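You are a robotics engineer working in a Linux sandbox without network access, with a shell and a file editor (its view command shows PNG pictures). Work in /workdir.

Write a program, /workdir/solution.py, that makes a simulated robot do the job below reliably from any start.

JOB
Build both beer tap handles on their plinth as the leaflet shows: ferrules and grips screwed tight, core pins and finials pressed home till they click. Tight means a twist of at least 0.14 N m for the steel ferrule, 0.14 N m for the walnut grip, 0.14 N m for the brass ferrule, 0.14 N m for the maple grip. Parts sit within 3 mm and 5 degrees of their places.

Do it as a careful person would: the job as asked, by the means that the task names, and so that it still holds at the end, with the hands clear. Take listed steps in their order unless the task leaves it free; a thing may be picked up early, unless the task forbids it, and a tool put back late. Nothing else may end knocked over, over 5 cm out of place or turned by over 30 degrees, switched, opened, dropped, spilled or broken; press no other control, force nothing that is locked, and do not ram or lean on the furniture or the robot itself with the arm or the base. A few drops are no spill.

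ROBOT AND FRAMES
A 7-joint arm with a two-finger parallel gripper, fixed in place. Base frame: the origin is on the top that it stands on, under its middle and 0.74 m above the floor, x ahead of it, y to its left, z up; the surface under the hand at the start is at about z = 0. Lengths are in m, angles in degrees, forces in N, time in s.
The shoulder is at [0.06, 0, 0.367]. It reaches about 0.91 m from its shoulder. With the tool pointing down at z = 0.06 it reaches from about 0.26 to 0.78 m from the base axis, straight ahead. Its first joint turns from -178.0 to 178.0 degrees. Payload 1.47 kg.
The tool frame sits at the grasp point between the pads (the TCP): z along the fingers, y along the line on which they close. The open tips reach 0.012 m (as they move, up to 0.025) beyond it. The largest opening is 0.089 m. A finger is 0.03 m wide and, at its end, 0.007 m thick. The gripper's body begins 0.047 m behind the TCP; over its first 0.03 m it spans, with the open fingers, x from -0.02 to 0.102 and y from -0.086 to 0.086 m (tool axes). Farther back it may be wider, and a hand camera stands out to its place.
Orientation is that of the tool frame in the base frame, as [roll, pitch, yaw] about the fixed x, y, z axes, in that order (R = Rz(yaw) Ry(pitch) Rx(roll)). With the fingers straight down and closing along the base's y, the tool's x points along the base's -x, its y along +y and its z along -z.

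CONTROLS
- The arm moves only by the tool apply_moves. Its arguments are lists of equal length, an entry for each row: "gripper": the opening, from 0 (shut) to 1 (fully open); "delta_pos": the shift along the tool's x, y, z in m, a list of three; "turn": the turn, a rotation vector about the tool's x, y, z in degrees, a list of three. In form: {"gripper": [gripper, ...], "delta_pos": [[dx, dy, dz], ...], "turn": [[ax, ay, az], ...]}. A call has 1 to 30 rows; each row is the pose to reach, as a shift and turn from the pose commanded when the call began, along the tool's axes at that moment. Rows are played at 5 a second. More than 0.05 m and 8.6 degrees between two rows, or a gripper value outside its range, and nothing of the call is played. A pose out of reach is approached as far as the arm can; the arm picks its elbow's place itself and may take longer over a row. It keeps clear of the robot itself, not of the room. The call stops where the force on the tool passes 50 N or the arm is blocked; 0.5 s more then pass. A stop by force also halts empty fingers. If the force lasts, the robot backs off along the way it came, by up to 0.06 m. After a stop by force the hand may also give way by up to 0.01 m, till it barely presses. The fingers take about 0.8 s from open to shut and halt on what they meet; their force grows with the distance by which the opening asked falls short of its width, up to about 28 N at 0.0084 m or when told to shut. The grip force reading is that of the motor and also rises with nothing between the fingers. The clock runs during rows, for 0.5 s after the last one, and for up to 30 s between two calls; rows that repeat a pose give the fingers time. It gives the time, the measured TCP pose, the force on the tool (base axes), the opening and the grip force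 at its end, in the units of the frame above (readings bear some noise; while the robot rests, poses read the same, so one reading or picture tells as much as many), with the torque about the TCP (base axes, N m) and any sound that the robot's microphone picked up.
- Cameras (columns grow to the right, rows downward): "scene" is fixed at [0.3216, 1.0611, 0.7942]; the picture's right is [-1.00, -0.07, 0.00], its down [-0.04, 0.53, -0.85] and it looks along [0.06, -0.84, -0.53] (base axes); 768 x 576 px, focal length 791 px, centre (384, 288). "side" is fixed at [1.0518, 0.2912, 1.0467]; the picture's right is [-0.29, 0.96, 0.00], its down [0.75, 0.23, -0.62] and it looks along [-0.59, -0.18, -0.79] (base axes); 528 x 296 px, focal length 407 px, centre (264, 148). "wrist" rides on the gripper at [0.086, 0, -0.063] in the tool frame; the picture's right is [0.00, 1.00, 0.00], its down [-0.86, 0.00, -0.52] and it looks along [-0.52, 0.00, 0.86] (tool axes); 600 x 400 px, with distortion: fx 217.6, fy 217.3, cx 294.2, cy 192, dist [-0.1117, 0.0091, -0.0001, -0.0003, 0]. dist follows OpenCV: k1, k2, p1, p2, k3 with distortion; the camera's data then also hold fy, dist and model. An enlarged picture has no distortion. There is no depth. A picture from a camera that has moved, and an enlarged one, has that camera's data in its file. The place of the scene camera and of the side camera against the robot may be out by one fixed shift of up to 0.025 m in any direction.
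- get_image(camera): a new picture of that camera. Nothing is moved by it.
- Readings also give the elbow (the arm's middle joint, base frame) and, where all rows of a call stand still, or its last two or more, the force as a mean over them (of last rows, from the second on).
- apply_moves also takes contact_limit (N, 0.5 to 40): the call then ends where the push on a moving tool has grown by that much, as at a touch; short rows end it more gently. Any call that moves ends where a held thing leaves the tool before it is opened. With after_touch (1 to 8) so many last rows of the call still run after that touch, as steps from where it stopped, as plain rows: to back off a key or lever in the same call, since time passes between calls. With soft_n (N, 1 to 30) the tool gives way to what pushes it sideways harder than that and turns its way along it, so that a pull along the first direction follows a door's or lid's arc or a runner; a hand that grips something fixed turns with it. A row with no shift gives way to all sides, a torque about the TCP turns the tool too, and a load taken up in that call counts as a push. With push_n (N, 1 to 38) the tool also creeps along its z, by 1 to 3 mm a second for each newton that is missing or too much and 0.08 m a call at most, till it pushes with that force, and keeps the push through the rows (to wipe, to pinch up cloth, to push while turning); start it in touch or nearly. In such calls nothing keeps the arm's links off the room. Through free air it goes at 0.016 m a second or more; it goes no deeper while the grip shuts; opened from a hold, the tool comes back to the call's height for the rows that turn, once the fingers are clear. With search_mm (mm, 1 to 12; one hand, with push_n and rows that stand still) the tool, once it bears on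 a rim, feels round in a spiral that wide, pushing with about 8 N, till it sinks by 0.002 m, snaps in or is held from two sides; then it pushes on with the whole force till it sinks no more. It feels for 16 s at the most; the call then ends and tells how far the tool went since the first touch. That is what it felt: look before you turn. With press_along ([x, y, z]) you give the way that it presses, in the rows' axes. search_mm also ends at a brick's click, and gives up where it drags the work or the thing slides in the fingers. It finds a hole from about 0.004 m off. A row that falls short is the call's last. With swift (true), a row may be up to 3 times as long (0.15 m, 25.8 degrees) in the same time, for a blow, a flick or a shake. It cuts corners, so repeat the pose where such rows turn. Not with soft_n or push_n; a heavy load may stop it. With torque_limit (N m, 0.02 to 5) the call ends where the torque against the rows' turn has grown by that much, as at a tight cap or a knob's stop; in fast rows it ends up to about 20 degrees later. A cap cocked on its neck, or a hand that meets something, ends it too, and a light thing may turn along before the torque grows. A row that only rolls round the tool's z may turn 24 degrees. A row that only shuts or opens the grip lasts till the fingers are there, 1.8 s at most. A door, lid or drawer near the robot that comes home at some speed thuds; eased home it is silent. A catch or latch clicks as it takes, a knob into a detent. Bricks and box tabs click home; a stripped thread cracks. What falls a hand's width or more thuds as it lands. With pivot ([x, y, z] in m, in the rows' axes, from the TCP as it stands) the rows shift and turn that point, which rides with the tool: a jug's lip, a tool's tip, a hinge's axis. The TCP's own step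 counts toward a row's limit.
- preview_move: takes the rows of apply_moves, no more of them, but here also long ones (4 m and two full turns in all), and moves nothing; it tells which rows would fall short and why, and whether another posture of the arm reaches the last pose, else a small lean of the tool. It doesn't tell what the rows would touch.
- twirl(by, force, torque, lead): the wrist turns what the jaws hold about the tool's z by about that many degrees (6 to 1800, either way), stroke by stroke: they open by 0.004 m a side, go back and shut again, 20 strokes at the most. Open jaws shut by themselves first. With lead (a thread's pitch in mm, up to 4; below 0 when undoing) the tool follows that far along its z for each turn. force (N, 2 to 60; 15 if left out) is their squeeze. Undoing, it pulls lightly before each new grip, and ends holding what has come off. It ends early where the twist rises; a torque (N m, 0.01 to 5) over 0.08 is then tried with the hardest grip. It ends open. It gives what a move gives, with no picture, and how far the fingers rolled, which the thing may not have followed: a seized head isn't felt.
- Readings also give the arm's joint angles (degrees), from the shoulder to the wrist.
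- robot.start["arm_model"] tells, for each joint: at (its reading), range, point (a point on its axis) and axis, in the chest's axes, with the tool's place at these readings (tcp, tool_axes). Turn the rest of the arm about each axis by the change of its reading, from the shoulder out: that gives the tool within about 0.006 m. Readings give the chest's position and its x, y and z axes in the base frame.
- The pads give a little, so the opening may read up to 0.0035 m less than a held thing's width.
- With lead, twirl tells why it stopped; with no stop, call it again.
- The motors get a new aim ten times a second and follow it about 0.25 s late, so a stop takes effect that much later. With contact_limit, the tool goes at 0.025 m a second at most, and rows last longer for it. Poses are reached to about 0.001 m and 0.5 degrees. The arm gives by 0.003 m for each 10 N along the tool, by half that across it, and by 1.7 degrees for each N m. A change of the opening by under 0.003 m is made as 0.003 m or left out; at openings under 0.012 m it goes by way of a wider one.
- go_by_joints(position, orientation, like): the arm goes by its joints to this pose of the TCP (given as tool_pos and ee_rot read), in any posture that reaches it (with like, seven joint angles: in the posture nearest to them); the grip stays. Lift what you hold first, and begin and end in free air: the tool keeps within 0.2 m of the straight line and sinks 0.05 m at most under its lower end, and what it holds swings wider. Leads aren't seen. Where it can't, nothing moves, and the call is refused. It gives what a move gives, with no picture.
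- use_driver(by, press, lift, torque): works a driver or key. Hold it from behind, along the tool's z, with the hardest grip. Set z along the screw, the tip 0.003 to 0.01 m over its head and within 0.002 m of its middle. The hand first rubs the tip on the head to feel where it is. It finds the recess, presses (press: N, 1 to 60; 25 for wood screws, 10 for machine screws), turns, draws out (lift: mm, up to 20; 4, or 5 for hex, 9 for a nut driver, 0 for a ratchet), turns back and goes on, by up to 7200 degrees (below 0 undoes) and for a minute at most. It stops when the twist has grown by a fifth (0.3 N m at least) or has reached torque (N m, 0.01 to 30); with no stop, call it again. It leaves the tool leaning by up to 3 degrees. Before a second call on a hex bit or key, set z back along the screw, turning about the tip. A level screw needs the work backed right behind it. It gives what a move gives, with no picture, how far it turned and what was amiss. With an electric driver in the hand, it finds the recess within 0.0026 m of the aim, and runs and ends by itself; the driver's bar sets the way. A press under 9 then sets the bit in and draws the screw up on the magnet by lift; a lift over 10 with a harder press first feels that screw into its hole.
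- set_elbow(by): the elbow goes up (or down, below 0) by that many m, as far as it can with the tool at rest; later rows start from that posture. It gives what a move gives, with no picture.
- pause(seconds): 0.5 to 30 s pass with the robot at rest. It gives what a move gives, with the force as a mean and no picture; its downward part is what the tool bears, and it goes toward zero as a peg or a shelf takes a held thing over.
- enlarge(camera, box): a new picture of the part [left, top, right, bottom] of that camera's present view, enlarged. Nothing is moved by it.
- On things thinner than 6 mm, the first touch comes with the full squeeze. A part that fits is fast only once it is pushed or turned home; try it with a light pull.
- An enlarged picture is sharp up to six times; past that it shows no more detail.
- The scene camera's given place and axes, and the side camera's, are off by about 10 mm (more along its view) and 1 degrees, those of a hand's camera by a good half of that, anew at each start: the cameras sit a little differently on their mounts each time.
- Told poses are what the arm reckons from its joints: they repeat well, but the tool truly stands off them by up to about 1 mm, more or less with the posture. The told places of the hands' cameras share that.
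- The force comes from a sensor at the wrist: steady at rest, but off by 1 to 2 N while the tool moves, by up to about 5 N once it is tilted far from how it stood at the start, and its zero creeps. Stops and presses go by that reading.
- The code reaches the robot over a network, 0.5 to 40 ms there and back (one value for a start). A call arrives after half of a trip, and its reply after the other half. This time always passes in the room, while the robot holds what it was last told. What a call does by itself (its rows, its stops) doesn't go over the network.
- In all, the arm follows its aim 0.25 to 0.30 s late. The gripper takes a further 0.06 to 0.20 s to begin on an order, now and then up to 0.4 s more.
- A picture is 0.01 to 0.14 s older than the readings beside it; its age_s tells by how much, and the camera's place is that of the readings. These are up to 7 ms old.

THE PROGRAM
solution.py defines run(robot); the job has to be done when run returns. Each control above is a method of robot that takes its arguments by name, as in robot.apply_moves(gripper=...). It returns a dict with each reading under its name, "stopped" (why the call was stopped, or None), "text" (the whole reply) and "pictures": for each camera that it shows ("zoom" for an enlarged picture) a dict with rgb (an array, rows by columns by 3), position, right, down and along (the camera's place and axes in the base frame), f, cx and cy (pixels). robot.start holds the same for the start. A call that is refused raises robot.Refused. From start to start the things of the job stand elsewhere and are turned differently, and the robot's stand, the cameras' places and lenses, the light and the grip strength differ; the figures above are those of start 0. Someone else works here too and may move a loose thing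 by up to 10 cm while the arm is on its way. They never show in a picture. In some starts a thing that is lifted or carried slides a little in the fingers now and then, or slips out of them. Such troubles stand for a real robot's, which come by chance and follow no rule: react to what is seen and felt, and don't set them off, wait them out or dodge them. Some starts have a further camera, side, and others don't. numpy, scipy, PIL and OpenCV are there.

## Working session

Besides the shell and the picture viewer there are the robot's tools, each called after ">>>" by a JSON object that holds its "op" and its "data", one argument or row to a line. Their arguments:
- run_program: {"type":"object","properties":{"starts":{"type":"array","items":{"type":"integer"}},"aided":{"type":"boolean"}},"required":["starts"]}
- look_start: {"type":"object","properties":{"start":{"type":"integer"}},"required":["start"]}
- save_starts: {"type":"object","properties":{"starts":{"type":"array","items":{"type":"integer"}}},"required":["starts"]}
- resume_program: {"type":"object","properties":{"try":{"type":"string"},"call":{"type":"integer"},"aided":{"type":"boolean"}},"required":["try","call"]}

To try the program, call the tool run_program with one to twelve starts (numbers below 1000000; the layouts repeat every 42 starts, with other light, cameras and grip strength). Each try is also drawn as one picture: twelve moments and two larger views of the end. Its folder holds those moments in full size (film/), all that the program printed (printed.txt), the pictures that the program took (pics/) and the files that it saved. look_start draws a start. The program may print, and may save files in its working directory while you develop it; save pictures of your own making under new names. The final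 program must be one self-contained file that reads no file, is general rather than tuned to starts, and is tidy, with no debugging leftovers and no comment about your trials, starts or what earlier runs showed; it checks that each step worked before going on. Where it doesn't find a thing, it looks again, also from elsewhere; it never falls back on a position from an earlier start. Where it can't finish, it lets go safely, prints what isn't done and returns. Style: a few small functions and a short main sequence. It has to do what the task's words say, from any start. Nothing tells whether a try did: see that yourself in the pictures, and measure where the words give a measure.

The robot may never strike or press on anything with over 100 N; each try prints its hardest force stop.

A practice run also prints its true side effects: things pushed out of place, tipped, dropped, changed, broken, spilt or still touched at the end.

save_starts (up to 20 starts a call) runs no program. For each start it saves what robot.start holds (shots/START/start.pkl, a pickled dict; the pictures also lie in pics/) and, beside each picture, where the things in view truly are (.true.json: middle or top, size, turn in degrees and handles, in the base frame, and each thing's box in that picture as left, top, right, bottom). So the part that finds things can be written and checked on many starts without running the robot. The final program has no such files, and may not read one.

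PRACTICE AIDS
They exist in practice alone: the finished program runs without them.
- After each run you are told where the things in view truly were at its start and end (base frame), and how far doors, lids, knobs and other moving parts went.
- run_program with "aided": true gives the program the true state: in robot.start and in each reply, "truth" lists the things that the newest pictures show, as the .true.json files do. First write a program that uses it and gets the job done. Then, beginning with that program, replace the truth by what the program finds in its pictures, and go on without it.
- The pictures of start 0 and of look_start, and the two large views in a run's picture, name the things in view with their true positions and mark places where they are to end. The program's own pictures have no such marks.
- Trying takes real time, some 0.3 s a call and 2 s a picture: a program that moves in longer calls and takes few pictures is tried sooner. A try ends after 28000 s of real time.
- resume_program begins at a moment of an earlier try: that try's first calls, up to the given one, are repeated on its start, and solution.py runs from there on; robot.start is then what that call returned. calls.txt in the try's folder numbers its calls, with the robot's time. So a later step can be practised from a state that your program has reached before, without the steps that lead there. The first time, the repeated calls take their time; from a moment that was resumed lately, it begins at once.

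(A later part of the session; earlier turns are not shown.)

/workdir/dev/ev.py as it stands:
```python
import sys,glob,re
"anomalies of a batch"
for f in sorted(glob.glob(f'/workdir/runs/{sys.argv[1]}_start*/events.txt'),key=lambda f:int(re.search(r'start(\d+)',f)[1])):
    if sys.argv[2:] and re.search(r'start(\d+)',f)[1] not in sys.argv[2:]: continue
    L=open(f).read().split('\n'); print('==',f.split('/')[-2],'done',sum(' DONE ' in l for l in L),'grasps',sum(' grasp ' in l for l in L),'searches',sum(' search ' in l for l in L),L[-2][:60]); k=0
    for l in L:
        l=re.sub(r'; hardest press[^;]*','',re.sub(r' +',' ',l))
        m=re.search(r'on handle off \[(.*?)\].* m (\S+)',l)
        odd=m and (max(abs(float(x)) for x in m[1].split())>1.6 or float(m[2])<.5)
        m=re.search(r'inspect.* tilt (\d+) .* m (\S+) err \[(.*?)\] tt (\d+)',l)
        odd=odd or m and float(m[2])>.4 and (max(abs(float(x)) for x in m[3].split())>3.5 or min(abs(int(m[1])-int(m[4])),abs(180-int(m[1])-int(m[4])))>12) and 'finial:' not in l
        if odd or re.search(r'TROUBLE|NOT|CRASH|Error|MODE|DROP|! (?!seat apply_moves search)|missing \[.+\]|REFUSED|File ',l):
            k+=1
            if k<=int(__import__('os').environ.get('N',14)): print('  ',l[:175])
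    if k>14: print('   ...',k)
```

```bash
cd /workdir; N=25 python3 dev/ev.py 039 | grep -v "on handle off\|NOT seen\|TROUBLE in .* it slipped" | cut -c1-170
```

```text
== 039_start84 done 14 grasps 29 searches 7 1040 END mem 406 cpu 327 t 1925.0
   177 ! seat go_by_joints stopped: the held thing left the tool
   199 ! take apply_moves stopped in row 5: the held thing left the tool
   365 NOT still there maple grip
   486 TOUCH OFF (NOT on) brass pin held now [-0.9 0. 54.8]
   677 ! take apply_moves stopped in row 5: the held thing left the tool
   803 ! seat apply_moves stopped in row 4: the held thing left the tool
   982 ! seat go_by_joints heard: thud ; stopped: the held thing left the tool
   1039 MODE straightened steel finial off [0.4 0.1 0.9]
   1039 MODE straightened brass finial off [-0.5 -0. 1. ]
   ... 24
== 039_start85 done 14 grasps 23 searches 8 855 END mem 321 cpu 317 t 1687.0
   312 TROUBLE in close_on the fingers did not get it
   312 TROUBLE in take the fingers did not get it
   816 MODE straightened steel finial off [0.2 1.3 0.6]
   854 MODE straightened brass finial off [0.5 2.3 2. ]
== 039_start86 done 2 grasps 6 searches 0 291 END mem 355 cpu 275 t 636.1
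   291 TROUBLE in inspect no place to look from
   291 CRASH Traceback (most recent call last):
    File "solution.py", line 1781, in run
    File "solution.py", line 1683, in run
    File "solution.py", line 1740, in w
    File "solution.py", line 1617, in mount
    File "solution.py", line 1601, in put_on
    File "solution.py", line 1574, in fetch
    File "solution.py", line 1740, in w
    File "solution.py", line 1360, in take
    File "solution.py", line 1205, in find
    File "solution.py", line 1740, in w
    File "solution.py", line 1181, in take_stock
    File "solution.py", line 922, in find_fixtures
    File "solution.py", line 881, in fixture
    File "solution.py", line 352, in fit
   IndexError: list index out of range
   ... 17
== 039_start87 done 14 grasps 19 searches 5 729 END mem 368 cpu 222 t 1451.7
   728 MODE straightened steel finial off [-0.3 0.7 0.8]
   728 MODE straightened brass finial off [-0.2 0.6 0.5]
== 039_start88 done 14 grasps 23 searches 4 981 END mem 366 cpu 500 t 2132.6
   203 TROUBLE in enter no way to get the hand there
   211 DRAGGED NOT graspable brass ferrule at [410.8 3.8 12.4] tilt 90 sc 0.60 m 0.53 err [ 0.8 0.8 -0.6] tt 90 to [array([ 0.4498, -0.0104, 0.0124]), array([ 0.4254, -0.
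   224 TROUBLE in enter no way to get the hand there
   232 DRAGGED NOT graspable brass ferrule at [410.7 3.6 12.7] tilt 90 sc 0.59 m 0.53 err [ 0.7 0.6 -0.3] tt 90 to [array([ 0.4498, -0.0107, 0.0127]), array([ 0.4253, -0.
   253 TROUBLE in close_on the fingers did not get it
   253 TROUBLE in take the fingers did not get it
   267 TROUBLE in enter no way to get the hand there
   274 DRAGGED NOT graspable brass ferrule at [410.5 4. 11.9] tilt 90 sc 0.61 m 0.53 err [ 0.5 1. -1.1] tt 90 to [array([ 0.4495, -0.0103, 0.0119]), array([ 0.4251, -0.00
   287 TROUBLE in enter no way to get the hand there
   295 DRAGGED NOT graspable brass ferrule at [411. 3.7 13.1] tilt 90 sc 0.59 m 0.52 err [1. 0.7 0.1] tt 90 to [array([ 0.45 , -0.0105, 0.0131]), array([ 0.4256, -0.0016,
   316 TROUBLE in close_on the fingers did not get it
   316 TROUBLE in take the fingers did not get it
   330 TROUBLE in enter no way to get the hand there
   337 DRAGGED NOT graspable brass ferrule at [410.9 3.8 13. ] tilt 90 sc 0.60 m 0.53 err [-0.1 0.8 -0. ] tt 90 to [array([ 0.45 , -0.0104, 0.013 ]), array([ 0.4256, -0.0
   361 ! set_down apply_moves stopped in row 2: the held thing left the tool
   536 ! take go_by_joints stopped: the force on the tool passed its limit at 50 N (the readings are from after the stop)
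   536 TROUBLE in enter the arm met something
   546 DRAGGED NOT graspable maple grip at [ 66.1 -316.4 15. ] tilt 86 sc 0.79 m 0.78 err [18.1 20.6 0. ] tt 85 to [array([ 0.0342, -0.3431, 0.015 ]), array([ 0.0541, -0.
   879 ! take apply_moves stopped in row 5: the held thing left the tool
   ... 28
== 039_start89 done 1 grasps 2 searches 1 367 END mem 322 cpu 338 t 816.8
   220 TROUBLE in enter no way to get the hand there
   229 ! take/drag apply_moves out of reach, approached as far as the arm can: row 5 (row 5: the arm would meet the robot's body; short by 0.01 m and 0.0 degrees)
   229 DRAGGED NOT graspable brass ferrule at [159.8 -42.2 13.1] tilt 89 sc 0.67 m 0.66 err [ 2.8 32.8 0.1] tt 90 to [array([ 0.1526, -0.0831, 0.0131]), array([ 0.1571, -
   236 TROUBLE in enter no way to get the hand there
   245 ! take/drag apply_moves out of reach, approached as far as the arm can: row 4 (row 4: the arm would meet the robot's body; short by 0.004 m and 0.0 degrees)
   245 DRAGGED NOT graspable brass ferrule at [156.4 -74.6 11.9] tilt 89 sc 0.66 m 0.64 err [17.4 32.4 -1.1] tt 90 to [array([ 0.1356, -0.1106, 0.0119]), array([ 0.1486, 
   252 TROUBLE in enter no way to get the hand there
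   253 TROUBLE in enter no way to get the hand there
   253 TROUBLE in drag no way to get the hand there
   253 TROUBLE in take no way to get the hand there
   267 TROUBLE in enter no way to get the hand there
   268 TROUBLE in enter no way to get the hand there
   268 TROUBLE in drag no way to get the hand there
   268 TROUBLE in take no way to get the hand there
   282 TROUBLE in enter no way to get the hand there
   283 TROUBLE in enter no way to get the hand there
   283 TROUBLE in drag no way to get the hand there
   283 TROUBLE in take no way to get the hand there
   297 TROUBLE in enter no way to get the hand there
   298 TROUBLE in enter no way to get the hand there
   298 TROUBLE in drag no way to get the hand there
   298 TROUBLE in take no way to get the hand there
   ... 47
== 039_start90 done 0 grasps 1 searches 0 334 END mem 356 cpu 262 t 583.3
   160 ! take apply_moves stopped in row 5: the held thing left the tool
   222 TROUBLE in enter no way to get the hand there
   223 TROUBLE in enter no way to get the hand there
   223 TROUBLE in drag no way to get the hand there
   223 TROUBLE in take no way to get the hand there
   239 TROUBLE in enter no way to get the hand there
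   240 TROUBLE in enter no way to get the hand there
   240 TROUBLE in drag no way to get the hand there
   240 TROUBLE in take no way to get the hand there
   256 TROUBLE in enter no way to get the hand there
   257 TROUBLE in enter no way to get the hand there
   257 TROUBLE in drag no way to get the hand there
   257 TROUBLE in take no way to get the hand there
   273 TROUBLE in enter no way to get the hand there
   274 TROUBLE in enter no way to get the hand there
   274 TROUBLE in drag no way to get the hand there
   274 TROUBLE in take no way to get the hand there
   290 TROUBLE in enter no way to get the hand there
   291 TROUBLE in enter no way to get the hand there
   ... 39
```

```bash
cd /workdir && tail -22 runs/039_start86/log.txt | head -12 | cut -c1-250; echo; grep -v '^##' runs/039_start86/log.txt | tail -12 | cut -c1-220; echo ---88; grep -B7 -A4 "^536 " runs/039_start88/log.txt | cut -c1-260; echo; grep -E "DRAG route|drag mv[0-9]+ \{|grasp brass ferrule" runs/039_start88/log.txt | sed -E 's/ q \[.*w 0.0//; s/Tz [-0-9.]+//' | cut -c1-170 | head -30; echo ---89; grep -E "^(21[4-9]|22[0-9]|23[6-9]|24[0-5]) |DRAG route" runs/039_start89/log.txt | cut -c1-300; grep -h "grasp brass ferrule" runs/0*_start5/events.txt
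```

```text
    thing = find(job, name)
  File "solution.py", line 1205, in find
    take_stock(job, *SURVEYS[job.surveys])
    ~~~~~~~~~~^^^^^^^^^^^^^^^^^^^^^^^^^^^^
  File "solution.py", line 1740, in w
    try: r=f(*a,**k)
           ~^^^^^^^^
  File "solution.py", line 1181, in take_stock
    find_fixtures(job, views)
    ~~~~~~~~~~~~~^^^^^^^^^^^^
  File "solution.py", line 922, in find_fixtures
    job.things[name] = fixture(name, RACK, views, turns, plinth.at(places + [side * 0.24, 0, 0]), 3)

    ~~~~~~~~~~~~~^^^^^^^^^^^^
  File "solution.py", line 922, in find_fixtures
    job.things[name] = fixture(name, RACK, views, turns, plinth.at(places + [side * 0.24, 0, 0]), 3)
                       ~~~~~~~^^^^^^^^^^^^^^^^^^^^^^^^^^^^^^^^^^^^^^^^^^^^^^^^^^^^^^^^^^^^^^^^^^^^^^
  File "solution.py", line 881, in fixture
    fit([thing], views, [10, 10, 7, 7, 5, 5, 3, 3])
    ~~~^^^^^^^^^^^^^^^^^^^^^^^^^^^^^^^^^^^^^^^^^^^^
  File "solution.py", line 352, in fit
    mount = views[0].mount
            ~~~~~^^^
IndexError: list index out of range

---88
531 enlarge seen_on_handle
532 seen_on_handle/look go_by_joints  [23, -40, 0, 161, 0, 59, 0] t 1351.2 [0.2984, 0.101, 0.2671] [179.7, 0.6, 22.9] F [0.4, 0.4, -0.1] Tz 0.0 q [22, -40, 1, 161, 0, 60, 0] w 0.0649 | 
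533 enlarge seen_on_handle
534 seen_on_handle/look go_by_joints  [1, -7, 0, 133, 0, 59, 0] t 1353.7 [0.4545, 0.0065, 0.2742] [-180.0, 5.0, 1.0] F [0.5, 0.3, 0.3] Tz 0.0 q [2, -7, 0, 133, 0, 59, 0] w 0.0649 | 
535 enlarge seen_on_handle
## on handle off [0.2 0.  0. ] walnut grip at [381.6 -52.6  79. ] tilt 0 sc 0.85 m 0.71 err [0.6 0.4 0. ] tt 0
## DONE walnut grip t=1353.7
536 take go_by_joints  [-85, 18, 0, 134, -8, 50, 24] t 1357.3 [0.1724, -0.3492, 0.1384] [171.0, 16.6, -85.9] F [1.1, 0.9, 0.4] Tz 0.05 q [-67, 14, -3, 133, -4, 52, 18] w 0.0649 | stopped: the force on the tool passed its limit at 50 N (the readings are from af
##   ! take go_by_joints  stopped: the force on the tool passed its limit at 50 N (the readings are from after the stop)
## TROUBLE in enter the arm met something
537 take/drag mv1   t 1359.7 [0.1745, -0.3493, 0.1396] [170.9, 16.4, -85.7] F [1.0, 0.9, 0.7] Tz 0.05 q [-67, 13, -3, 133, -5, 52, 18] w 0.0 | 
538 take/drag mv1   t 1361.3 [0.1745, -0.3497, 0.1699] [170.9, 16.3, -85.7] F [1.2, 0.8, 0.9] Tz 0.06 q [-66, 9, -3, 132, -5, 57, 18] w 0.0 | 

## DRAG route on_top False cost -2.4 way -20 tilt 20 side 0
208 take/drag mv20 {'contact_limit': 3}  t 481.4 [0.3668, 0.0244, 0.0424] [-179.9, -20.0, 30.7] F [-0.2, -0.5, 0.0]  | 
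209 take/drag mv2 {'contact_limit': 3}  t 482.4 [0.3673, 0.0241, 0.038] [-179.9, -20.0, 30.7] F [-0.2, -0.2, 0.4]  | 
210 take/drag mv20 {'contact_limit': 15}  t 485.8 [0.381, 0.0214, 0.0376] [-179.2, -19.7, 30.9] F [-0.8, 2.2, 0.1]  | stopped in row 14: contact
## DRAG route on_top False cost -2.4 way -20 tilt 20 side 0
229 take/drag mv20 {'contact_limit': 3}  t 538.5 [0.3664, 0.0243, 0.0448] [-179.7, -20.2, 30.6] F [-0.5, -0.1, 0.2]  | 
230 take/drag mv3 {'contact_limit': 3}  t 539.7 [0.3667, 0.0241, 0.0379] [-179.7, -20.2, 30.6] F [-0.5, -0.4, 0.3]  | 
231 take/drag mv20 {'contact_limit': 15}  t 543.6 [0.3871, 0.0183, 0.0387] [-179.1, -20.1, 30.5] F [-2.3, 1.2, 2.0]  | stopped in row 17: contact
## grasp brass ferrule cost 15.6 fits 0 pitch 180 w 37+8 tilt 30 side -0 roll -151 in hand [ 8.  0. 26.]
## DRAG route on_top False cost -2.4 way -20 tilt 20 side 0
271 take/drag mv20 {'contact_limit': 3}  t 651.5 [0.3671, 0.0248, 0.0438] [179.9, -20.2, 30.8] F [-0.4, -0.2, 0.1]  | 
272 take/drag mv3 {'contact_limit': 3}  t 652.7 [0.3667, 0.0248, 0.0371] [-180.0, -20.1, 30.8] F [0.1, -0.5, 0.3]  | 
273 take/drag mv20 {'contact_limit': 15}  t 656.2 [0.3811, 0.0213, 0.0373] [-179.3, -19.8, 31.0] F [-0.5, 2.0, -0.6]  | stopped in row 14: contact
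## DRAG route on_top False cost -2.5 way -20 tilt 20 side 0
292 take/drag mv20 {'contact_limit': 3}  t 704.8 [0.3672, 0.0243, 0.0444] [-179.6, -20.0, 30.2] F [-0.2, 0.0, 0.1]  | 
293 take/drag mv3 {'contact_limit': 3}  t 706.0 [0.3674, 0.0244, 0.039] [-179.6, -20.0, 30.2] F [-0.2, -0.1, 0.2]  | 
294 take/drag mv20 {'contact_limit': 15}  t 710.0 [0.3886, 0.0194, 0.0397] [-178.9, -19.9, 30.7] F [-1.3, 0.8, 1.6]  | stopped in row 18: contact
## grasp brass ferrule cost 16.6 fits 0 pitch 180 w 37+8 tilt 30 side -0 roll -151 in hand [ 8.  0. 26.]
## DRAG route on_top False cost -2.5 way -20 tilt 20 side 0
334 take/drag mv20 {'contact_limit': 3}  t 828.0 [0.3672, 0.0243, 0.0444] [-179.9, -19.9, 30.6] F [-0.1, -0.5, 0.4]  | 
335 take/drag mv3 {'contact_limit': 3}  t 829.1 [0.3666, 0.0244, 0.0389] [-179.9, -19.9, 30.7] F [0.0, -0.3, 0.3]  | 
336 take/drag mv20 {'contact_limit': 15}  t 833.2 [0.3875, 0.0186, 0.0392] [-179.2, -19.7, 30.6] F [-1.6, 0.7, 1.3]  | stopped in row 17: contact
## grasp brass ferrule cost 12.3 fits 0 pitch 180 w 37+8 tilt 30 side -0 roll -150 in hand [ 8.  0. 24.]
## grasp brass ferrule cost 2.8 fits 0 pitch 68 w 26+16 tilt -22 side 0 roll 32 in hand [ 4.  0. 20.]
## grasp brass ferrule cost 0.4 fits 1 pitch 0 w 26+16 tilt 0 side 0 roll 3 in hand [ 0.  0. 11.]
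## DRAG route on_top False cost -7.4 way -140 tilt -20 side 0
542 take/drag mv20 {'contact_limit': 3}  t 1368.6 [0.0988, -0.2816, 0.0444] [179.9, 20.0, -58.9] F [1.0, 0.7, 0.6]  | 
543 take/drag mv2 {'contact_limit': 3}  t 1369.9 [0.0975, -0.2816, 0.0423] [179.9, 20.0, -58.9] F [1.1, 0.9, 1.0]  | stopped in row 2: contact
544 take/drag mv20 {'contact_limit': 15}  t 1374.5 [0.0667, -0.3076, 0.0419] [179.9, 20.0, -58.9] F [1.1, 1.1, 0.4]  | 
545 take/drag mv6 {'contact_limit': 15}  t 1376.3 [0.0581, -0.3149, 0.0418] [179.9, 20.1, -58.9] F [1.2, 0.9, 0.4]  | 
---89
214 enlarge seen_on_handle
215 seen_on_handle/look go_by_joints  [-23, -16, 0, 149, 0, 53, 0] t 440.8 [0.36, -0.1303, 0.2372] [-179.9, 5.2, -23.3] F [-0.6, 0.6, -0.4] Tz 0.02 q [-24, -16, 0, 149, 0, 53, 0] w 0.0553 | 
216 enlarge seen_on_handle
217 take go_by_joints  [11, 15, 0, 147, -19, 64, 156] t 459.0 [0.2587, -0.0207, 0.1093] [163.2, -44.7, -122.5] F [-0.7, 0.9, -0.3] Tz 0.11 q [12, 15, 0, 147, -18, 64, 156] w 0.0553 | 
218 take PREVIEW row 4 (row 4: the arm would meet the robot's body; short by 0.009 m and 0.0 degrees; no clear posture reaches the last pose from here; it does with the tool turned by [-7.0, 27.0, -10.0] degrees about
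219 take go_by_joints  [-15, 2, 0, 158, -3, 48, -62] t 467.2 [0.2509, -0.0621, 0.1105] [-155.5, 14.6, 51.9] F [-0.5, 0.9, -0.4] Tz 0.07 q [-17, 1, 2, 158, -4, 48, -61] w 0.0553 | 
220 take PREVIEW row 4 (row 4: the arm would meet the robot's body; short by 0.009 m and 0.0 degrees; no clear posture reaches the last pose from here; it does with the tool turned by [18.0, 23.0, -7.0] degrees about 
221 take/drag mv1   t 468.7 [0.2507, -0.062, 0.1102] [-155.0, 14.7, 52.0] F [-0.4, 0.7, -0.3] Tz 0.05 q [-17, 2, 2, 158, -4, 49, -61] w 0.0 | 
222 take/drag go_by_joints  [5, 15, 0, 145, -2, 64, 156] t 475.8 [0.2599, 0.0076, 0.1097] [160.2, -40.2, -143.1] F [-0.6, 0.8, -0.4] Tz 0.09 q [6, 15, -1, 145, -2, 64, 157] w 0.0 | 
224 take/drag mv3   t 477.0 [0.1726, 0.005, 0.0839] [159.9, -39.8, -142.8] F [-0.7, 0.8, -0.5] Tz 0.09 q [6, 11, -1, 162, -2, 51, 157] w 0.0 | 
## DRAG route on_top False cost -4.7 way -100 tilt 40 side 15
225 take/drag mv20 {'contact_limit': 3}  t 481.6 [0.1728, 0.0047, 0.0445] [159.9, -39.8, -142.8] F [-0.9, 0.8, -0.4] Tz 0.1 q [4, 22, 0, 159, -3, 43, 158] w 0.0 | 
226 take/drag mv2 {'contact_limit': 3}  t 482.5 [0.1721, 0.0039, 0.04] [159.9, -39.8, -142.8] F [-0.6, 0.9, -0.4] Tz 0.1 q [4, 23, 0, 159, -3, 42, 158] w 0.0 | 
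227 take/drag mv20 {'contact_limit': 15}  t 487.1 [0.1661, -0.0336, 0.0403] [159.9, -39.8, -142.8] F [-1.0, 1.5, 0.4] Tz 0.1 q [2, 23, -6, 160, -8, 40, 155] w 0.0 | 
228 take/drag mv7 {'contact_limit': 15}  t 489.1 [0.1637, -0.0472, 0.0404] [159.9, -39.7, -142.8] F [0.0, 3.0, 3.9] Tz 0.1 q [2, 23, -8, 161, -10, 40, 154] w 0.0 | 
229 take/drag mv5   t 490.6 [0.163, -0.0474, 0.0693] [159.9, -39.7, -142.8] F [-0.7, 0.7, -0.4] Tz 0.08 q [2, 14, -9, 163, -11, 46, 154] w 0.0 | out of reach, approached as far as the arm can: row 5 (row 5: the arm would meet the robot's body; short by 0.01 m and 0.0 degrees)
236 enlarge take/inspect
237 take/drag mv1   t 521.4 [0.2984, 0.0872, 0.3241] [179.8, 4.9, 20.1] F [-0.9, 0.7, -0.6] Tz 0.01 q [20, -40, 0, 151, 0, 74, 0] w 0.0 | 
238 take/drag go_by_joints  [-12, 20, 0, 144, -4, 59, 156] t 527.4 [0.253, -0.0547, 0.0826] [159.9, -40.2, -157.6] F [-0.8, 0.7, -0.3] Tz 0.07 q [-10, 21, -2, 144, -3, 59, 156] w 0.0 | 
240 take/drag mv2   t 528.4 [0.1832, -0.0343, 0.0832] [160.5, -39.8, -158.0] F [-0.7, 0.9, -0.5] Tz 0.07 q [-9, 13, -2, 159, -3, 52, 157] w 0.0 | 
## DRAG route on_top False cost -4.2 way -120 tilt 40 side 15
241 take/drag mv20 {'contact_limit': 3}  t 532.9 [0.1846, -0.0353, 0.044] [160.4, -39.9, -157.9] F [-0.9, 0.7, -0.3] Tz 0.06 q [-9, 23, -2, 156, -3, 44, 157] w 0.0 | 
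242 take/drag mv3 {'contact_limit': 3}  t 534.1 [0.1846, -0.035, 0.0384] [160.4, -39.9, -157.9] F [-0.8, 0.9, -0.6] Tz 0.08 q [-9, 24, -2, 156, -3, 43, 157] w 0.0 | 
243 take/drag mv20 {'contact_limit': 15}  t 538.7 [0.1649, -0.0683, 0.0396] [160.4, -40.0, -158.0] F [0.2, 2.8, 3.4] Tz 0.09 q [-10, 24, -8, 158, -8, 42, 154] w 0.0 | 
244 take/drag mv7 {'contact_limit': 15}  t 540.8 [0.1588, -0.0803, 0.0385] [160.2, -39.6, -157.8] F [0.9, 2.4, 3.8] Tz 0.1 q [-13, 24, -9, 158, -10, 41, 153] w 0.0 | 
245 take/drag mv5   t 542.2 [0.1581, -0.0803, 0.0656] [160.0, -39.5, -157.7] F [-0.9, 0.9, -0.7] Tz 0.07 q [-13, 16, -10, 160, -11, 46, 153] w 0.0 | out of reach, approached as far as the arm can: row 4 (row 4: the arm would meet the robot's body; short by 0.004 m and 0.0 degrees)
278 grasp brass ferrule cost 8.8 fits 0 pitch 135 w 26+8 tilt 44 side 12 roll -108 in hand [-5.  0. 25.]
304 grasp brass ferrule cost 2.8 fits 0 pitch 68 w 26+16 tilt -22 side 0 roll 30 in hand [ 4.  0. 20.]
327 grasp brass ferrule cost 0.4 fits 1 pitch 0 w 26+16 tilt 0 side 0 roll -1 in hand [ 0.  0. 11.]
```

```bash
cd /workdir && wc -l src/*.py && cat src/a_head.py src/e_arm.py
```

```text
   63 src/a_head.py
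  102 src/b_shape.py
   46 src/c_models.py
  181 src/d_view.py
  214 src/e_arm.py
   80 src/f_room.py
  173 src/g_travel.py
   95 src/h_find.py
  173 src/i_parts.py
   91 src/j_stock.py
  204 src/k_grasp.py
  268 src/l_build.py
 1690 total
"""Builds the two beer tap handles on their plinth, in the order of the leaflet.

Things are found by fitting the outlines of their known shapes to pictures of the hand camera. A part that lies is
stood up on a free spot first, so that every part is fitted with the fingers pointing down its axis.
"""
import collections
import contextlib
import copy
import functools
import heapq
import itertools

import cv2
import numpy as np
from numpy.linalg import norm
from scipy import ndimage, optimize
from scipy.spatial import cKDTree
from scipy.spatial.transform import Rotation

MM = 0.001
X, Y, Z = np.eye(3)


# ---------------------------------------------------------------- geometry

def unit(v):
    return v / np.maximum(norm(v, axis=-1, keepdims=True), 1e-12)


def turn(axis, degrees):
    return Rotation.from_rotvec(np.multiply.outer(np.radians(degrees), axis)).as_matrix()


def heading(v):
    return np.degrees(np.arctan2(v[1], v[0]))


def level(degrees):
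    return turn(Z, degrees) @ X


def angle(a, b):
    return np.degrees(np.arccos(np.clip(np.sum(unit(a) * unit(b), axis=-1), -1, 1)))


def segment_distance(points, start, end):
    share = np.clip((points - start) @ (end - start) / max(norm(end - start) ** 2, 1e-9), 0, 1)
    return norm(points - start - share[:, None] * (end - start), axis=1)


def frame_along(axis):
    """A rotation whose z is the given axis."""
    side = unit(np.cross(Y if abs(axis[1]) < 0.9 else X, axis))
    return np.column_stack([side, np.cross(axis, side), axis])


def grid(*ranges):
    return np.stack(np.meshgrid(*ranges, indexing="ij"), -1).reshape(-1, len(ranges))


def span(reach, step):
    return np.arange(-round(reach / step), round(reach / step) + 1) * step


# ---------------------------------------------------------------- the arm

SHOULDER = np.array([0.06, 0, 0.367])
OPEN = 0.0888
CAMERA = np.array([0.086, 0, -0.063])
LINKS = np.array([[0, 0, 0], [0, 0, 0], [0.0525, 0, 0.293], [-0.0775, 0, 0.3425], [0, 0, 0], [-0.076, 0, 0.2468], [0, 0, 0]])
ROLLS = np.arange(-168, 169, 2.0)
UNROLLED = turn(Z, 180 - ROLLS)


def down(yaw, tilt=0):
    """Fingers down with the camera side toward yaw; a positive tilt raises that side."""
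    return turn(Z, yaw) @ np.diag([1.0, -1, -1]) @ turn(Y, tilt)


def polar(place):
    return heading(place - SHOULDER), norm((place - SHOULDER)[:2])


def from_polar(bearing, radius, height):
    return SHOULDER * [1, 1, 0] + radius * level(bearing) + height * Z


def rotation_vector(rotation):
    return Rotation.from_matrix(rotation).as_rotvec(degrees=True)


def lean_and_roll(place, rotation):
    """A tool orientation as a lean of the fingers and a roll of the wrist, seen from the arm's bearing."""
    own = turn(Z, -polar(place)[0]) @ rotation
    lean = unit(np.cross(-Z, own[:, 2])) * angle(-Z, own[:, 2])
    return lean, heading(Rotation.from_rotvec(-lean, degrees=True).apply(own[:, 0]))


def skeleton(joints):
    """The elbow, the wrist joint and the tool's pose in this posture."""
    places, rotation = [SHOULDER], np.eye(3)
    for axis, degrees, link in zip(itertools.cycle((Z, Y)), joints, LINKS):
        rotation = rotation @ turn(axis, degrees)
        places.append(places[-1] + rotation @ link)
    return places[3], places[4], (places[-1], rotation @ turn(Z, 180))


def tool_pose(joints):
    return skeleton(joints)[2]


def posture_after(joints, pose):
    """The posture that the arm comes to as it goes by rows to a pose nearby."""
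    def miss(change):
        place, rotation = tool_pose(joints + change)
        return np.r_[(place - pose[0]) / MM, 5 * rotation_vector(rotation.T @ pose[1]), 0.05 * change]

    return joints + optimize.least_squares(miss, 0 * joints, method="lm", xtol=1e-3).x


def posture(place, rotation, twisted=0):
    """Joint angles for a pose, or None: the elbow on top, the wrist off the bench, the forearm's twist near twisted."""
    hands = rotation @ UNROLLED
    wrist = place - hands @ LINKS[5] - SHOULDER
    upper, fore = (complex(link[2], link[0]) for link in LINKS[2:4])
    reach, bearing = wrist[:, 2] + 1j * norm(wrist[:, :2], axis=1), heading(wrist.T)
    cosine = (abs(reach) ** 2 - abs(upper) ** 2 - abs(fore) ** 2) / abs(2 * upper * fore)
    elbow = np.arccos(np.clip(cosine, -1, 1)) + np.angle(upper / fore)
    shoulder, elbow = np.degrees([np.angle(reach / (upper + fore * np.exp(1j * elbow))), elbow])
    rest = (turn(Z, bearing) @ turn(Y, shoulder + elbow)).transpose(0, 2, 1) @ hands
    twist, bend = np.degrees(np.arctan2([-rest[:, 0, 1], -rest[:, 2, 0]], [rest[:, 1, 1], rest[:, 2, 2]]))
    misfit = abs(rest[:, 2, 1])
    fine = (misfit < 0.05) & (cosine < 0.96) & (elbow < 186) & (abs(twist) < 165) & (bend > -78)
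    fine &= (wrist[:, 2] + SHOULDER[2] > 0.11) & (bearing < 110)
    if fine.any():
        costs = misfit + ((twist - twisted) / 400) ** 2 + 10 * ~fine
        return np.array([bearing, shoulder, 0 * ROLLS, elbow, twist, bend, ROLLS])[:, costs.argmin()]


def at_mast(joints, margin=0.09):
    """Whether the elbow, a drum across the arm's plane, leans back against the mast of the robot's stand."""
    elbow, wrist, _ = skeleton(joints)
    ends = elbow + np.outer([-0.06, 0.045], unit(np.cross(elbow - SHOULDER, wrist - elbow)))
    return joints[1] < 0 and segment_distance(MAST[None, :2], *ends[:, :2])[0] < margin


def past_the_mast(joints):
    """The posture with the elbow swung aside, if need be."""
    pose, swivel = tool_pose(joints), np.array([5, 0, -6, 0, -4, 0, 3]) * np.sign(joints[0] + 58.5)
    for _ in range(10):
        if at_mast(joints):
            joints = posture_after(joints + swivel, pose)
    return joints


def line(start, goal, step=0.04):
    """Poses along the straight way from start to goal."""
    twist = rotation_vector(start[1].T @ goal[1])
    count = int(max(norm(goal[0] - start[0]) / step, norm(twist) / 8)) + 1
    return [(start[0] + share * (goal[0] - start[0]), start[1] @ turn(unit(twist), share * norm(twist)))
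            for share in np.arange(1, count + 1) / count]


def alike(a, b, apart=0.06, degrees=20):
    return norm(a[0] - b[0]) < apart and norm(rotation_vector(a[1].T @ b[1])) < degrees


def sweep(start, goal):
    """The postures that are passed as the joints turn evenly from one to the other."""
    return np.linspace(start, goal, int(norm((goal - start) * [2, 2, 1, 2, 1, 1, 0.5]) / 8) + 2)


def camera_frame(point, place, rotation):
    return ((point - place) @ rotation - CAMERA) @ turn(Y, -31.1) @ turn(Z, 90)


class Trouble(Exception):
    """A step did not go as it should."""


class Declined(Trouble):
    """The robot did not take a call, and nothing has moved."""


class Arm:
    def __init__(self, robot):
        self.robot, self.state = robot, robot.start
        self.opening, self.clicks, self.came_from = min(self.width, OPEN), 0, self.place
        self.lens, self.mount = robot.start["pictures"]["wrist"], np.zeros(6)

    @property
    def place(self):
        return np.array(self.state["tool_pos"])

    @property
    def rotation(self):
        return Rotation.from_euler("xyz", self.state["ee_rot"], degrees=True).as_matrix()

    @property
    def pose(self):
        return self.place, self.rotation

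    @property
    def width(self):
        return self.state["grip_width"]

    @property
    def joints(self):
        return np.array(self.state["joint angles"])

    @property
    def slipped(self):
        return "left the tool" in str(self.state["stopped"])

    def call(self, control, **arguments):
        try:
            self.came_from, self.state = self.place, getattr(self.robot, control)(**arguments)
        except self.robot.Refused as refusal:
            raise Declined(str(refusal)) from refusal
        self.clicks += any(sound in str(self.state.get("heard")) for sound in ("snap", "click"))
        if any(word in str(self.state["stopped"]) for word in ("passed its limit", "blocked")):
            raise Trouble("the arm met something")
        if self.slipped:
            raise Trouble("it slipped")
        return self.state

    def rows(self, poses):
        place, rotation = self.pose
        return {"gripper": [float(np.clip(self.opening / OPEN, 0, 1))] * len(poses),
                "delta_pos": [((p - place) @ rotation).tolist() for p, _ in poses],
                "turn": [rotation_vector(rotation.T @ r).tolist() for _, r in poses]}

    def follow(self, poses, **options):
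        """Play the poses in calls of a length and a total turn that the robot takes; ends at a stop or short of a pose."""
        for first in range(0, len(poses), 20):
            batch = poses[first:first + 20]
            if self.call("apply_moves", **self.rows(batch), **options)["stopped"] or not alike(self.pose, batch[-1], 0.008, 4):
                break
        return self.state

    def can_follow(self, poses):
        """Whether the robot foresees no row falling short; a preview takes few rows, but long ones."""
        stride = len(poses) // 30 + 1
        with contextlib.suppress(self.robot.Refused):
            return not self.robot.preview_move(**self.rows(poses[::-stride][::-1])).get("would fall short")

    def move(self, place, rotation=None, step=0.04, **options):
        return self.follow(line(self.pose, (place, self.rotation if rotation is None else rotation), step), **options)

    def swing(self, pose, joints, halvings=3):
        """Go to the pose by the joints; where the robot declines that, by rows along the same way, or by halves."""
        angles = Rotation.from_matrix(pose[1]).as_euler("xyz", degrees=True)
        try:
            self.call("go_by_joints", position=pose[0].tolist(), orientation=angles.tolist(), like=joints.tolist())
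        except Declined:
            corners = [self.pose, *map(tool_pose, sweep(self.joints, joints)[1:-1]), pose]
            poses = [pose for pair in itertools.pairwise(corners) for pose in line(*pair)]
            middle = (self.joints + joints) / 2
            if abs(joints - self.joints)[2] < 45 and self.can_follow(poses):
                self.follow(poses)
            elif halvings and self.swing(tool_pose(middle), middle, halvings - 1):
                self.swing(pose, joints, halvings - 1)
        return norm(self.place - pose[0]) < 0.01

    def grip(self, opening):
        self.opening = opening
        return self.follow([self.pose])

    def picture(self, point, half):
        """An enlarged picture of the hand camera that reaches half (m) above and below the point."""
        lens, local = self.lens, camera_frame(point, *self.pose)
        flat = np.clip(local[:2] / max(local[2], 0.01), -1.6, 1.6)
        pixel = [lens["cx"], lens["cy"]] + lens["f"] * flat * np.polyval([*lens["dist"][1::-1], 1], flat @ flat)
        reach = np.clip(lens["f"] * half / norm(local), 34, 190) * np.array([1.5, 1])
        pixel = np.clip(pixel, reach, lens["rgb"].shape[1::-1] - reach)
        box = np.r_[pixel - reach, pixel + reach].tolist()
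        return View(self.robot.enlarge(camera="wrist", box=box)["pictures"]["zoom"], self.mount)
```

```bash
cd /workdir && cat src/f_room.py src/g_travel.py
```

```text
# ---------------------------------------------------------------- keeping clear

def tip_reach(width):
    """How far the fingertips stand beyond the TCP at this opening."""
    return np.sqrt(0.055 ** 2 - (0.0355 - (OPEN - width) / 2) ** 2) - 0.030


def hand_boxes(opening, width):
    """One half (y > 0) of the hand, over its stroke from opening to width and drawn out backward along its way in.

    Each row holds a low corner, a high corner and the room that this piece needs besides.
    """
    inner, outer, tips = width / 2, opening / 2, tip_reach(width)
    return np.array([(-0.015, inner, -0.3, 0.015, outer + 0.007, tips, 0),
                     (-0.015, inner, -0.3, 0.015, outer + 0.014, tips - 0.011, 0),
                     (-0.016, inner, -0.3, 0.016, outer + 0.028, tips - 0.036, 0.002),
                     (-0.020, 0, -0.3, 0.020, max(outer + 0.042, 0.055), -0.035, 0.002),
                     (0, 0, -0.3, 0.104, 0.027, -0.047, 0.004),
                     (-0.040, 0, -0.3, 0.040, 0.055, -0.075, 0.003),
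                     (-0.062, 0, -0.3, 0.050, 0.025, -0.088, 0.003),
                     (-0.050, 0, -0.3, 0.050, 0.050, -0.130, 0.006)])


def box_corners(boxes):
    return np.concatenate([grid(box[[0, 3]], [-box[4], box[4]], box[[2, 5]]) for box in boxes])


def wrist_of(place, rotation):
    """The middle of the wrist; its joint lies 0.076 m off the tool's axis, to any side."""
    return place - 0.246 * rotation[:, 2]


def stretch(place, rotation):
    """How far the wrist joint is from the shoulder."""
    local = (wrist_of(place, rotation) - SHOULDER) @ rotation
    return np.hypot(norm(local[:2]) - 0.076, local[2])


def within_reach(place, rotation, least=0.135):
    return least < stretch(place, rotation) < 0.635 and polar(wrist_of(place, rotation))[1] > 0.055 + least


class Room:
    """What the hand has to keep clear of: the things, the bench and the walls behind and beside the plinth."""

    def __init__(self, things):
        self.plinth = next((thing for thing in things if thing.shape is PLINTH), None)
        self.points = np.concatenate([thing.at(thing.shape.surface) for thing in things])
        self.sparse = self.points[self.points[:, 2] > 0.015][::4]

    def wall_gap(self, points):
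        if self.plinth is None:
            return 1.0
        return np.min([0.53, 0.33] - ((points - self.plinth.place) @ self.plinth.rotation)[:, :2])

    def arm_gap(self, joints):
        elbow, wrist, _ = skeleton(joints)
        forearm = segment_distance(self.sparse, wrist, wrist + 0.65 * (elbow - wrist))
        return min(forearm.min(), self.wall_gap(wrist[None])) - 0.07

    def gap(self, place, rotation, boxes, enough=0.03):
        """The least distance between the hand at this pose and anything in the room, up to enough."""
        corners = place + box_corners(boxes) @ rotation.T
        near = np.all((self.points > corners.min(0) - enough) & (self.points < corners.max(0) + enough), axis=1)
        local = (self.points[near] - place) @ rotation
        local[:, 1] = abs(local[:, 1])
        outside = np.maximum(np.maximum(boxes[:, None, :3] - local, local - boxes[:, None, 3:6]), 0)
        gaps = np.sqrt(np.einsum("bnk,bnk->bn", outside, outside).min(axis=1, initial=1))
        heights = corners[:, 2].reshape(len(boxes), -1).min(axis=1)
        gaps = np.minimum(gaps, heights + 0.002 * (heights > MM)) - boxes[:, 6]
        return min(gaps.min(), self.wall_gap(corners), enough)

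    def passes(self, postures, boxes, wanted):
        return all(min(self.gap(*tool_pose(joints), boxes), self.arm_gap(joints)) > wanted for joints in postures)

    def hides(self, point, eye, radius):
        above = self.sparse[self.sparse[:, 2] > point[2] + 0.04]
        return bool((segment_distance(above, point, eye) < radius).any())


# ---------------------------------------------------------------- getting about

class Job:
    """The arm, and where everything was last seen."""

    def __init__(self, robot):
        self.arm = Arm(robot)
        self.things = {"stand": Thing("stand", STAND, np.zeros(3), np.eye(3))}
        self.studs, self.grey, self.first_detail = {}, np.zeros(3), None
        self.held, self.chance = None, np.random.default_rng(0)
        self.left_at, self.foot_at, self.missed, self.guesses, self.surveys = {}, -Z, [], [], 0
        self.fastened, self.mounted = set(), []

    def room(self, *without):
        return Room([thing for name, thing in self.things.items() if name not in without])

    def boxes(self):
        """The hand as it is now, with a box round what it holds."""
        if self.held is None:
            return hand_boxes(self.arm.opening, self.arm.opening)
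        load = self.held.at(self.held.shape.surface)
        box = [load[:, 0].min(), 0, load[:, 2].min(), *abs(load[:, :2]).max(0), load[:, 2].max(), 0]
        return np.vstack([hand_boxes(self.arm.width, self.arm.width), box])


# A route's first pose is in free air; the others are to be reached from there.
Route = collections.namedtuple("Route", "cost poses choice", defaults=[None])
Way = collections.namedtuple("Way", "up posture swings down")


def by_cost(routes, surcharge):
    """The routes from the cheapest on; the surcharge, slow to work out, is asked for no more of them than need be."""
    waiting = []
    for i, route in enumerate(sorted(routes, key=lambda route: route.cost)):
        while waiting and waiting[0][0] <= route.cost:
            yield heapq.heappop(waiting)[2]
        cost = route.cost + surcharge(route)
        if cost < np.inf:
            heapq.heappush(waiting, (cost, i, route._replace(cost=cost)))
    yield from (route for _, _, route in sorted(waiting))


def crowding(room, poses, boxes, wanted):
    """The surcharge for poses that have less room than wanted or fold the arm tight; infinite where they cannot be had."""
    gap, fold = wanted, 172
    for pose in sorted(poses, key=lambda pose: pose[0][2]):
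        gap = min(gap, room.gap(*pose, boxes, wanted) if within_reach(*pose, 0.11) else 0)
        if gap < MM or (joints := posture(*pose)) is None or room.arm_gap(joints) < 0.01:
            return np.inf
        fold = max(fold, joints[3])
    return 2.5 * (1 - gap / wanted) ** 2 + ((fold - 172) / 7) ** 2 + 2 * any(not within_reach(*pose) for pose in poses)


def raised(pose, height):
    """The pose lifted to at least this height, and drawn to where the arm reaches it with ease."""
    (bearing, radius), height = polar(pose[0]), max(height, pose[0][2])
    radii = sorted(np.r_[radius, np.arange(0.2, 0.8, 0.02)], key=lambda other: abs(other - radius))
    places = (from_polar(bearing, other, height) for other in radii if other >= 0.2)
    return next((place for place in places if within_reach(place, pose[1])), pose[0]), pose[1]


def drawn_in(joints, height, twisted):
    """Postures that lead from this one to a high one near the robot, turning away from the mast first."""
    bearing = polar(tool_pose(joints)[0])[0]
    away = max(bearing - MAST_SIDE, 0)
    near = posture(from_polar(bearing - away, 0.33, max(height, 0.3)), down(bearing - away), twisted)
    return [joints - [away, 0, 0, 0, 0, 0, 0]] * int(away > 5) + [near]


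def way_to(job, poses, rise=True):
    """Rows up, swings across and rows down to the first pose: as low as the things allow, and nearer in if need be."""
    room, boxes, arm = job.room(), job.boxes(), job.arm
    twisted = posture(*min(poses, key=lambda pose: pose[0][2]))[4]
    for wanted, detour, height in itertools.product((0.028, 0.012, 0.002), (False, True), np.arange(0.08, 0.46, 0.03)):
        first, last = raised(arm.pose, height) if rise else arm.pose, raised(poses[0], height)
        goal, downward = posture(*last, twisted), line(last, poses[0])
        if goal is None or not room.passes([goal], boxes, wanted):
            continue
        start = posture_after(arm.joints, first)
        between = drawn_in(start, height, twisted) + drawn_in(goal, height, twisted)[::-1] if detour else []
        postures = [past_the_mast(joints) for joints in between + [goal]]
        passed = np.concatenate([sweep(*leg) for leg in itertools.pairwise([start] + postures)])
        if ((detour or not any(at_mast(joints, 0.085) for joints in passed)) and room.passes(passed, boxes, wanted)
                and all(room.gap(*pose, boxes) > 0 for pose in downward)):
            return Way(first, start, zip([*map(tool_pose, between), last], postures), downward)


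def climb(job, pose):
    """Rise to the pose by rows; where the arm is folded too tight for that, ease the wrist away from the robot first."""
    arm, room, boxes = job.arm, job.room(), job.boxes()
    arm.move(*pose)
    own = turn(Z, polar(arm.place)[0])
    for *shift, lean in sorted(grid(span(0.03, 0.015), span(0.04, 0.02), [0.03], (0, 0.02, 0.04, 0.06)), key=norm):
        if arm.place[2] > pose[0][2] - 0.01:
            return
        eased = arm.place + own @ shift, turn(own[:, 1], 400 * lean) @ arm.rotation
        poses = line(arm.pose, eased, 0.015) + line(eased, raised(eased, pose[0][2]), 0.02)
        if (stretch(*eased) > stretch(*arm.pose) + 0.005 and all(room.gap(*step, boxes) > MM for step in poses)
                and arm.can_follow(poses)):
            arm.follow(poses)


def go_to(job, poses):
    """Go to the first of the poses if the arm can reach all of them; returns whether it did."""
    arm = job.arm
    if any(posture(*pose) is None for pose in poses):
        return False
    way = way_to(job, poses)
    if not way and abs(arm.joints[2]) > 40:
        arm.move(*raised(arm.pose, 0.35))
        arm.call("set_elbow", by=0.3)
        way = way_to(job, poses)
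    if way and not alike(arm.pose, way.up, 2 * MM):
        climb(job, way.up)
        if not alike(arm.pose, way.up, 0.01, 4) or abs(arm.joints - way.posture).max() > 20:
            way = way_to(job, poses, rise=False)
    if not way or not all(arm.swing(*swing) for swing in way.swings):
        return False
    if len(poses) > 1 and not arm.can_follow(way.down + poses[1:]):
        return False
    if not alike(arm.pose, poses[0], 2 * MM):
        arm.follow(way.down)
    return alike(arm.pose, poses[0], 0.004)


def enter(job, routes):
    """Go to the beginning of the first route that the arm can follow, and return that route."""
    tried = []
    for route in routes:
        if not any(alike(route.poses[0], pose) for pose in tried):
            if go_to(job, route.poses):
                return route
            tried.append(route.poses[0])
            if len(tried) > 12:
                break
    raise Trouble("no way to get the hand there")


def view_poses(point, height, lean):
    """Tool poses, all round a point, from which the hand camera sees it clear of the fingers."""
    for direction in range(0, 360, 20):
        bearing, radius = polar(point + (height - point[2]) * np.tan(np.radians(lean)) * level(direction))
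        eye = from_polar(bearing, np.clip(radius, 0.345, 0.76), height)
        wanted = np.degrees(np.arctan2((point - eye) @ level(bearing), height - point[2])) + 15
        for tilt in np.arange(np.clip(wanted, -5, 35), -6, -5):
            place, rotation = eye - down(bearing, tilt) @ CAMERA, down(bearing, tilt)
            if polar(wrist_of(place, rotation))[1] > 0.26:
                across, downward, depth = camera_frame(point, place, rotation)
                if -0.7 < downward / depth < 0.08 and abs(across / depth) < 1 and within_reach(place, rotation):
                    yield place, rotation
                break


def look(job, point, half, count=2, height=0.38, lean=25):
    """Pictures of a point from several sides, as far apart as can be."""
    room, views, sights = job.room(), [], []
    poses = [pose for pose in view_poses(point, height, lean) if (joints := posture(*pose)) is not None
             and not at_mast(joints) and room.passes([joints], job.boxes(), 0.029)]
    eyes = [place + rotation @ CAMERA for place, rotation in poses]
    hidden = [room.hides(point, eye, min(half / 2, 0.03)) for eye in eyes]
    left = list(range(len(poses)))
    while left and len(views) < count:
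        best = max(left, key=lambda i: min([angle(eyes[i] - point, sight) for sight in sights] + [2 * lean])
                   - 25 * norm(poses[i][0] - job.arm.place) - 40 * hidden[i])
        left.remove(best)
        if go_to(job, [poses[best]]):
            views.append(job.arm.picture(point, half))
            sights.append(eyes[best] - point)
    if not views:
        raise Trouble("no place to look from")
    return views
```

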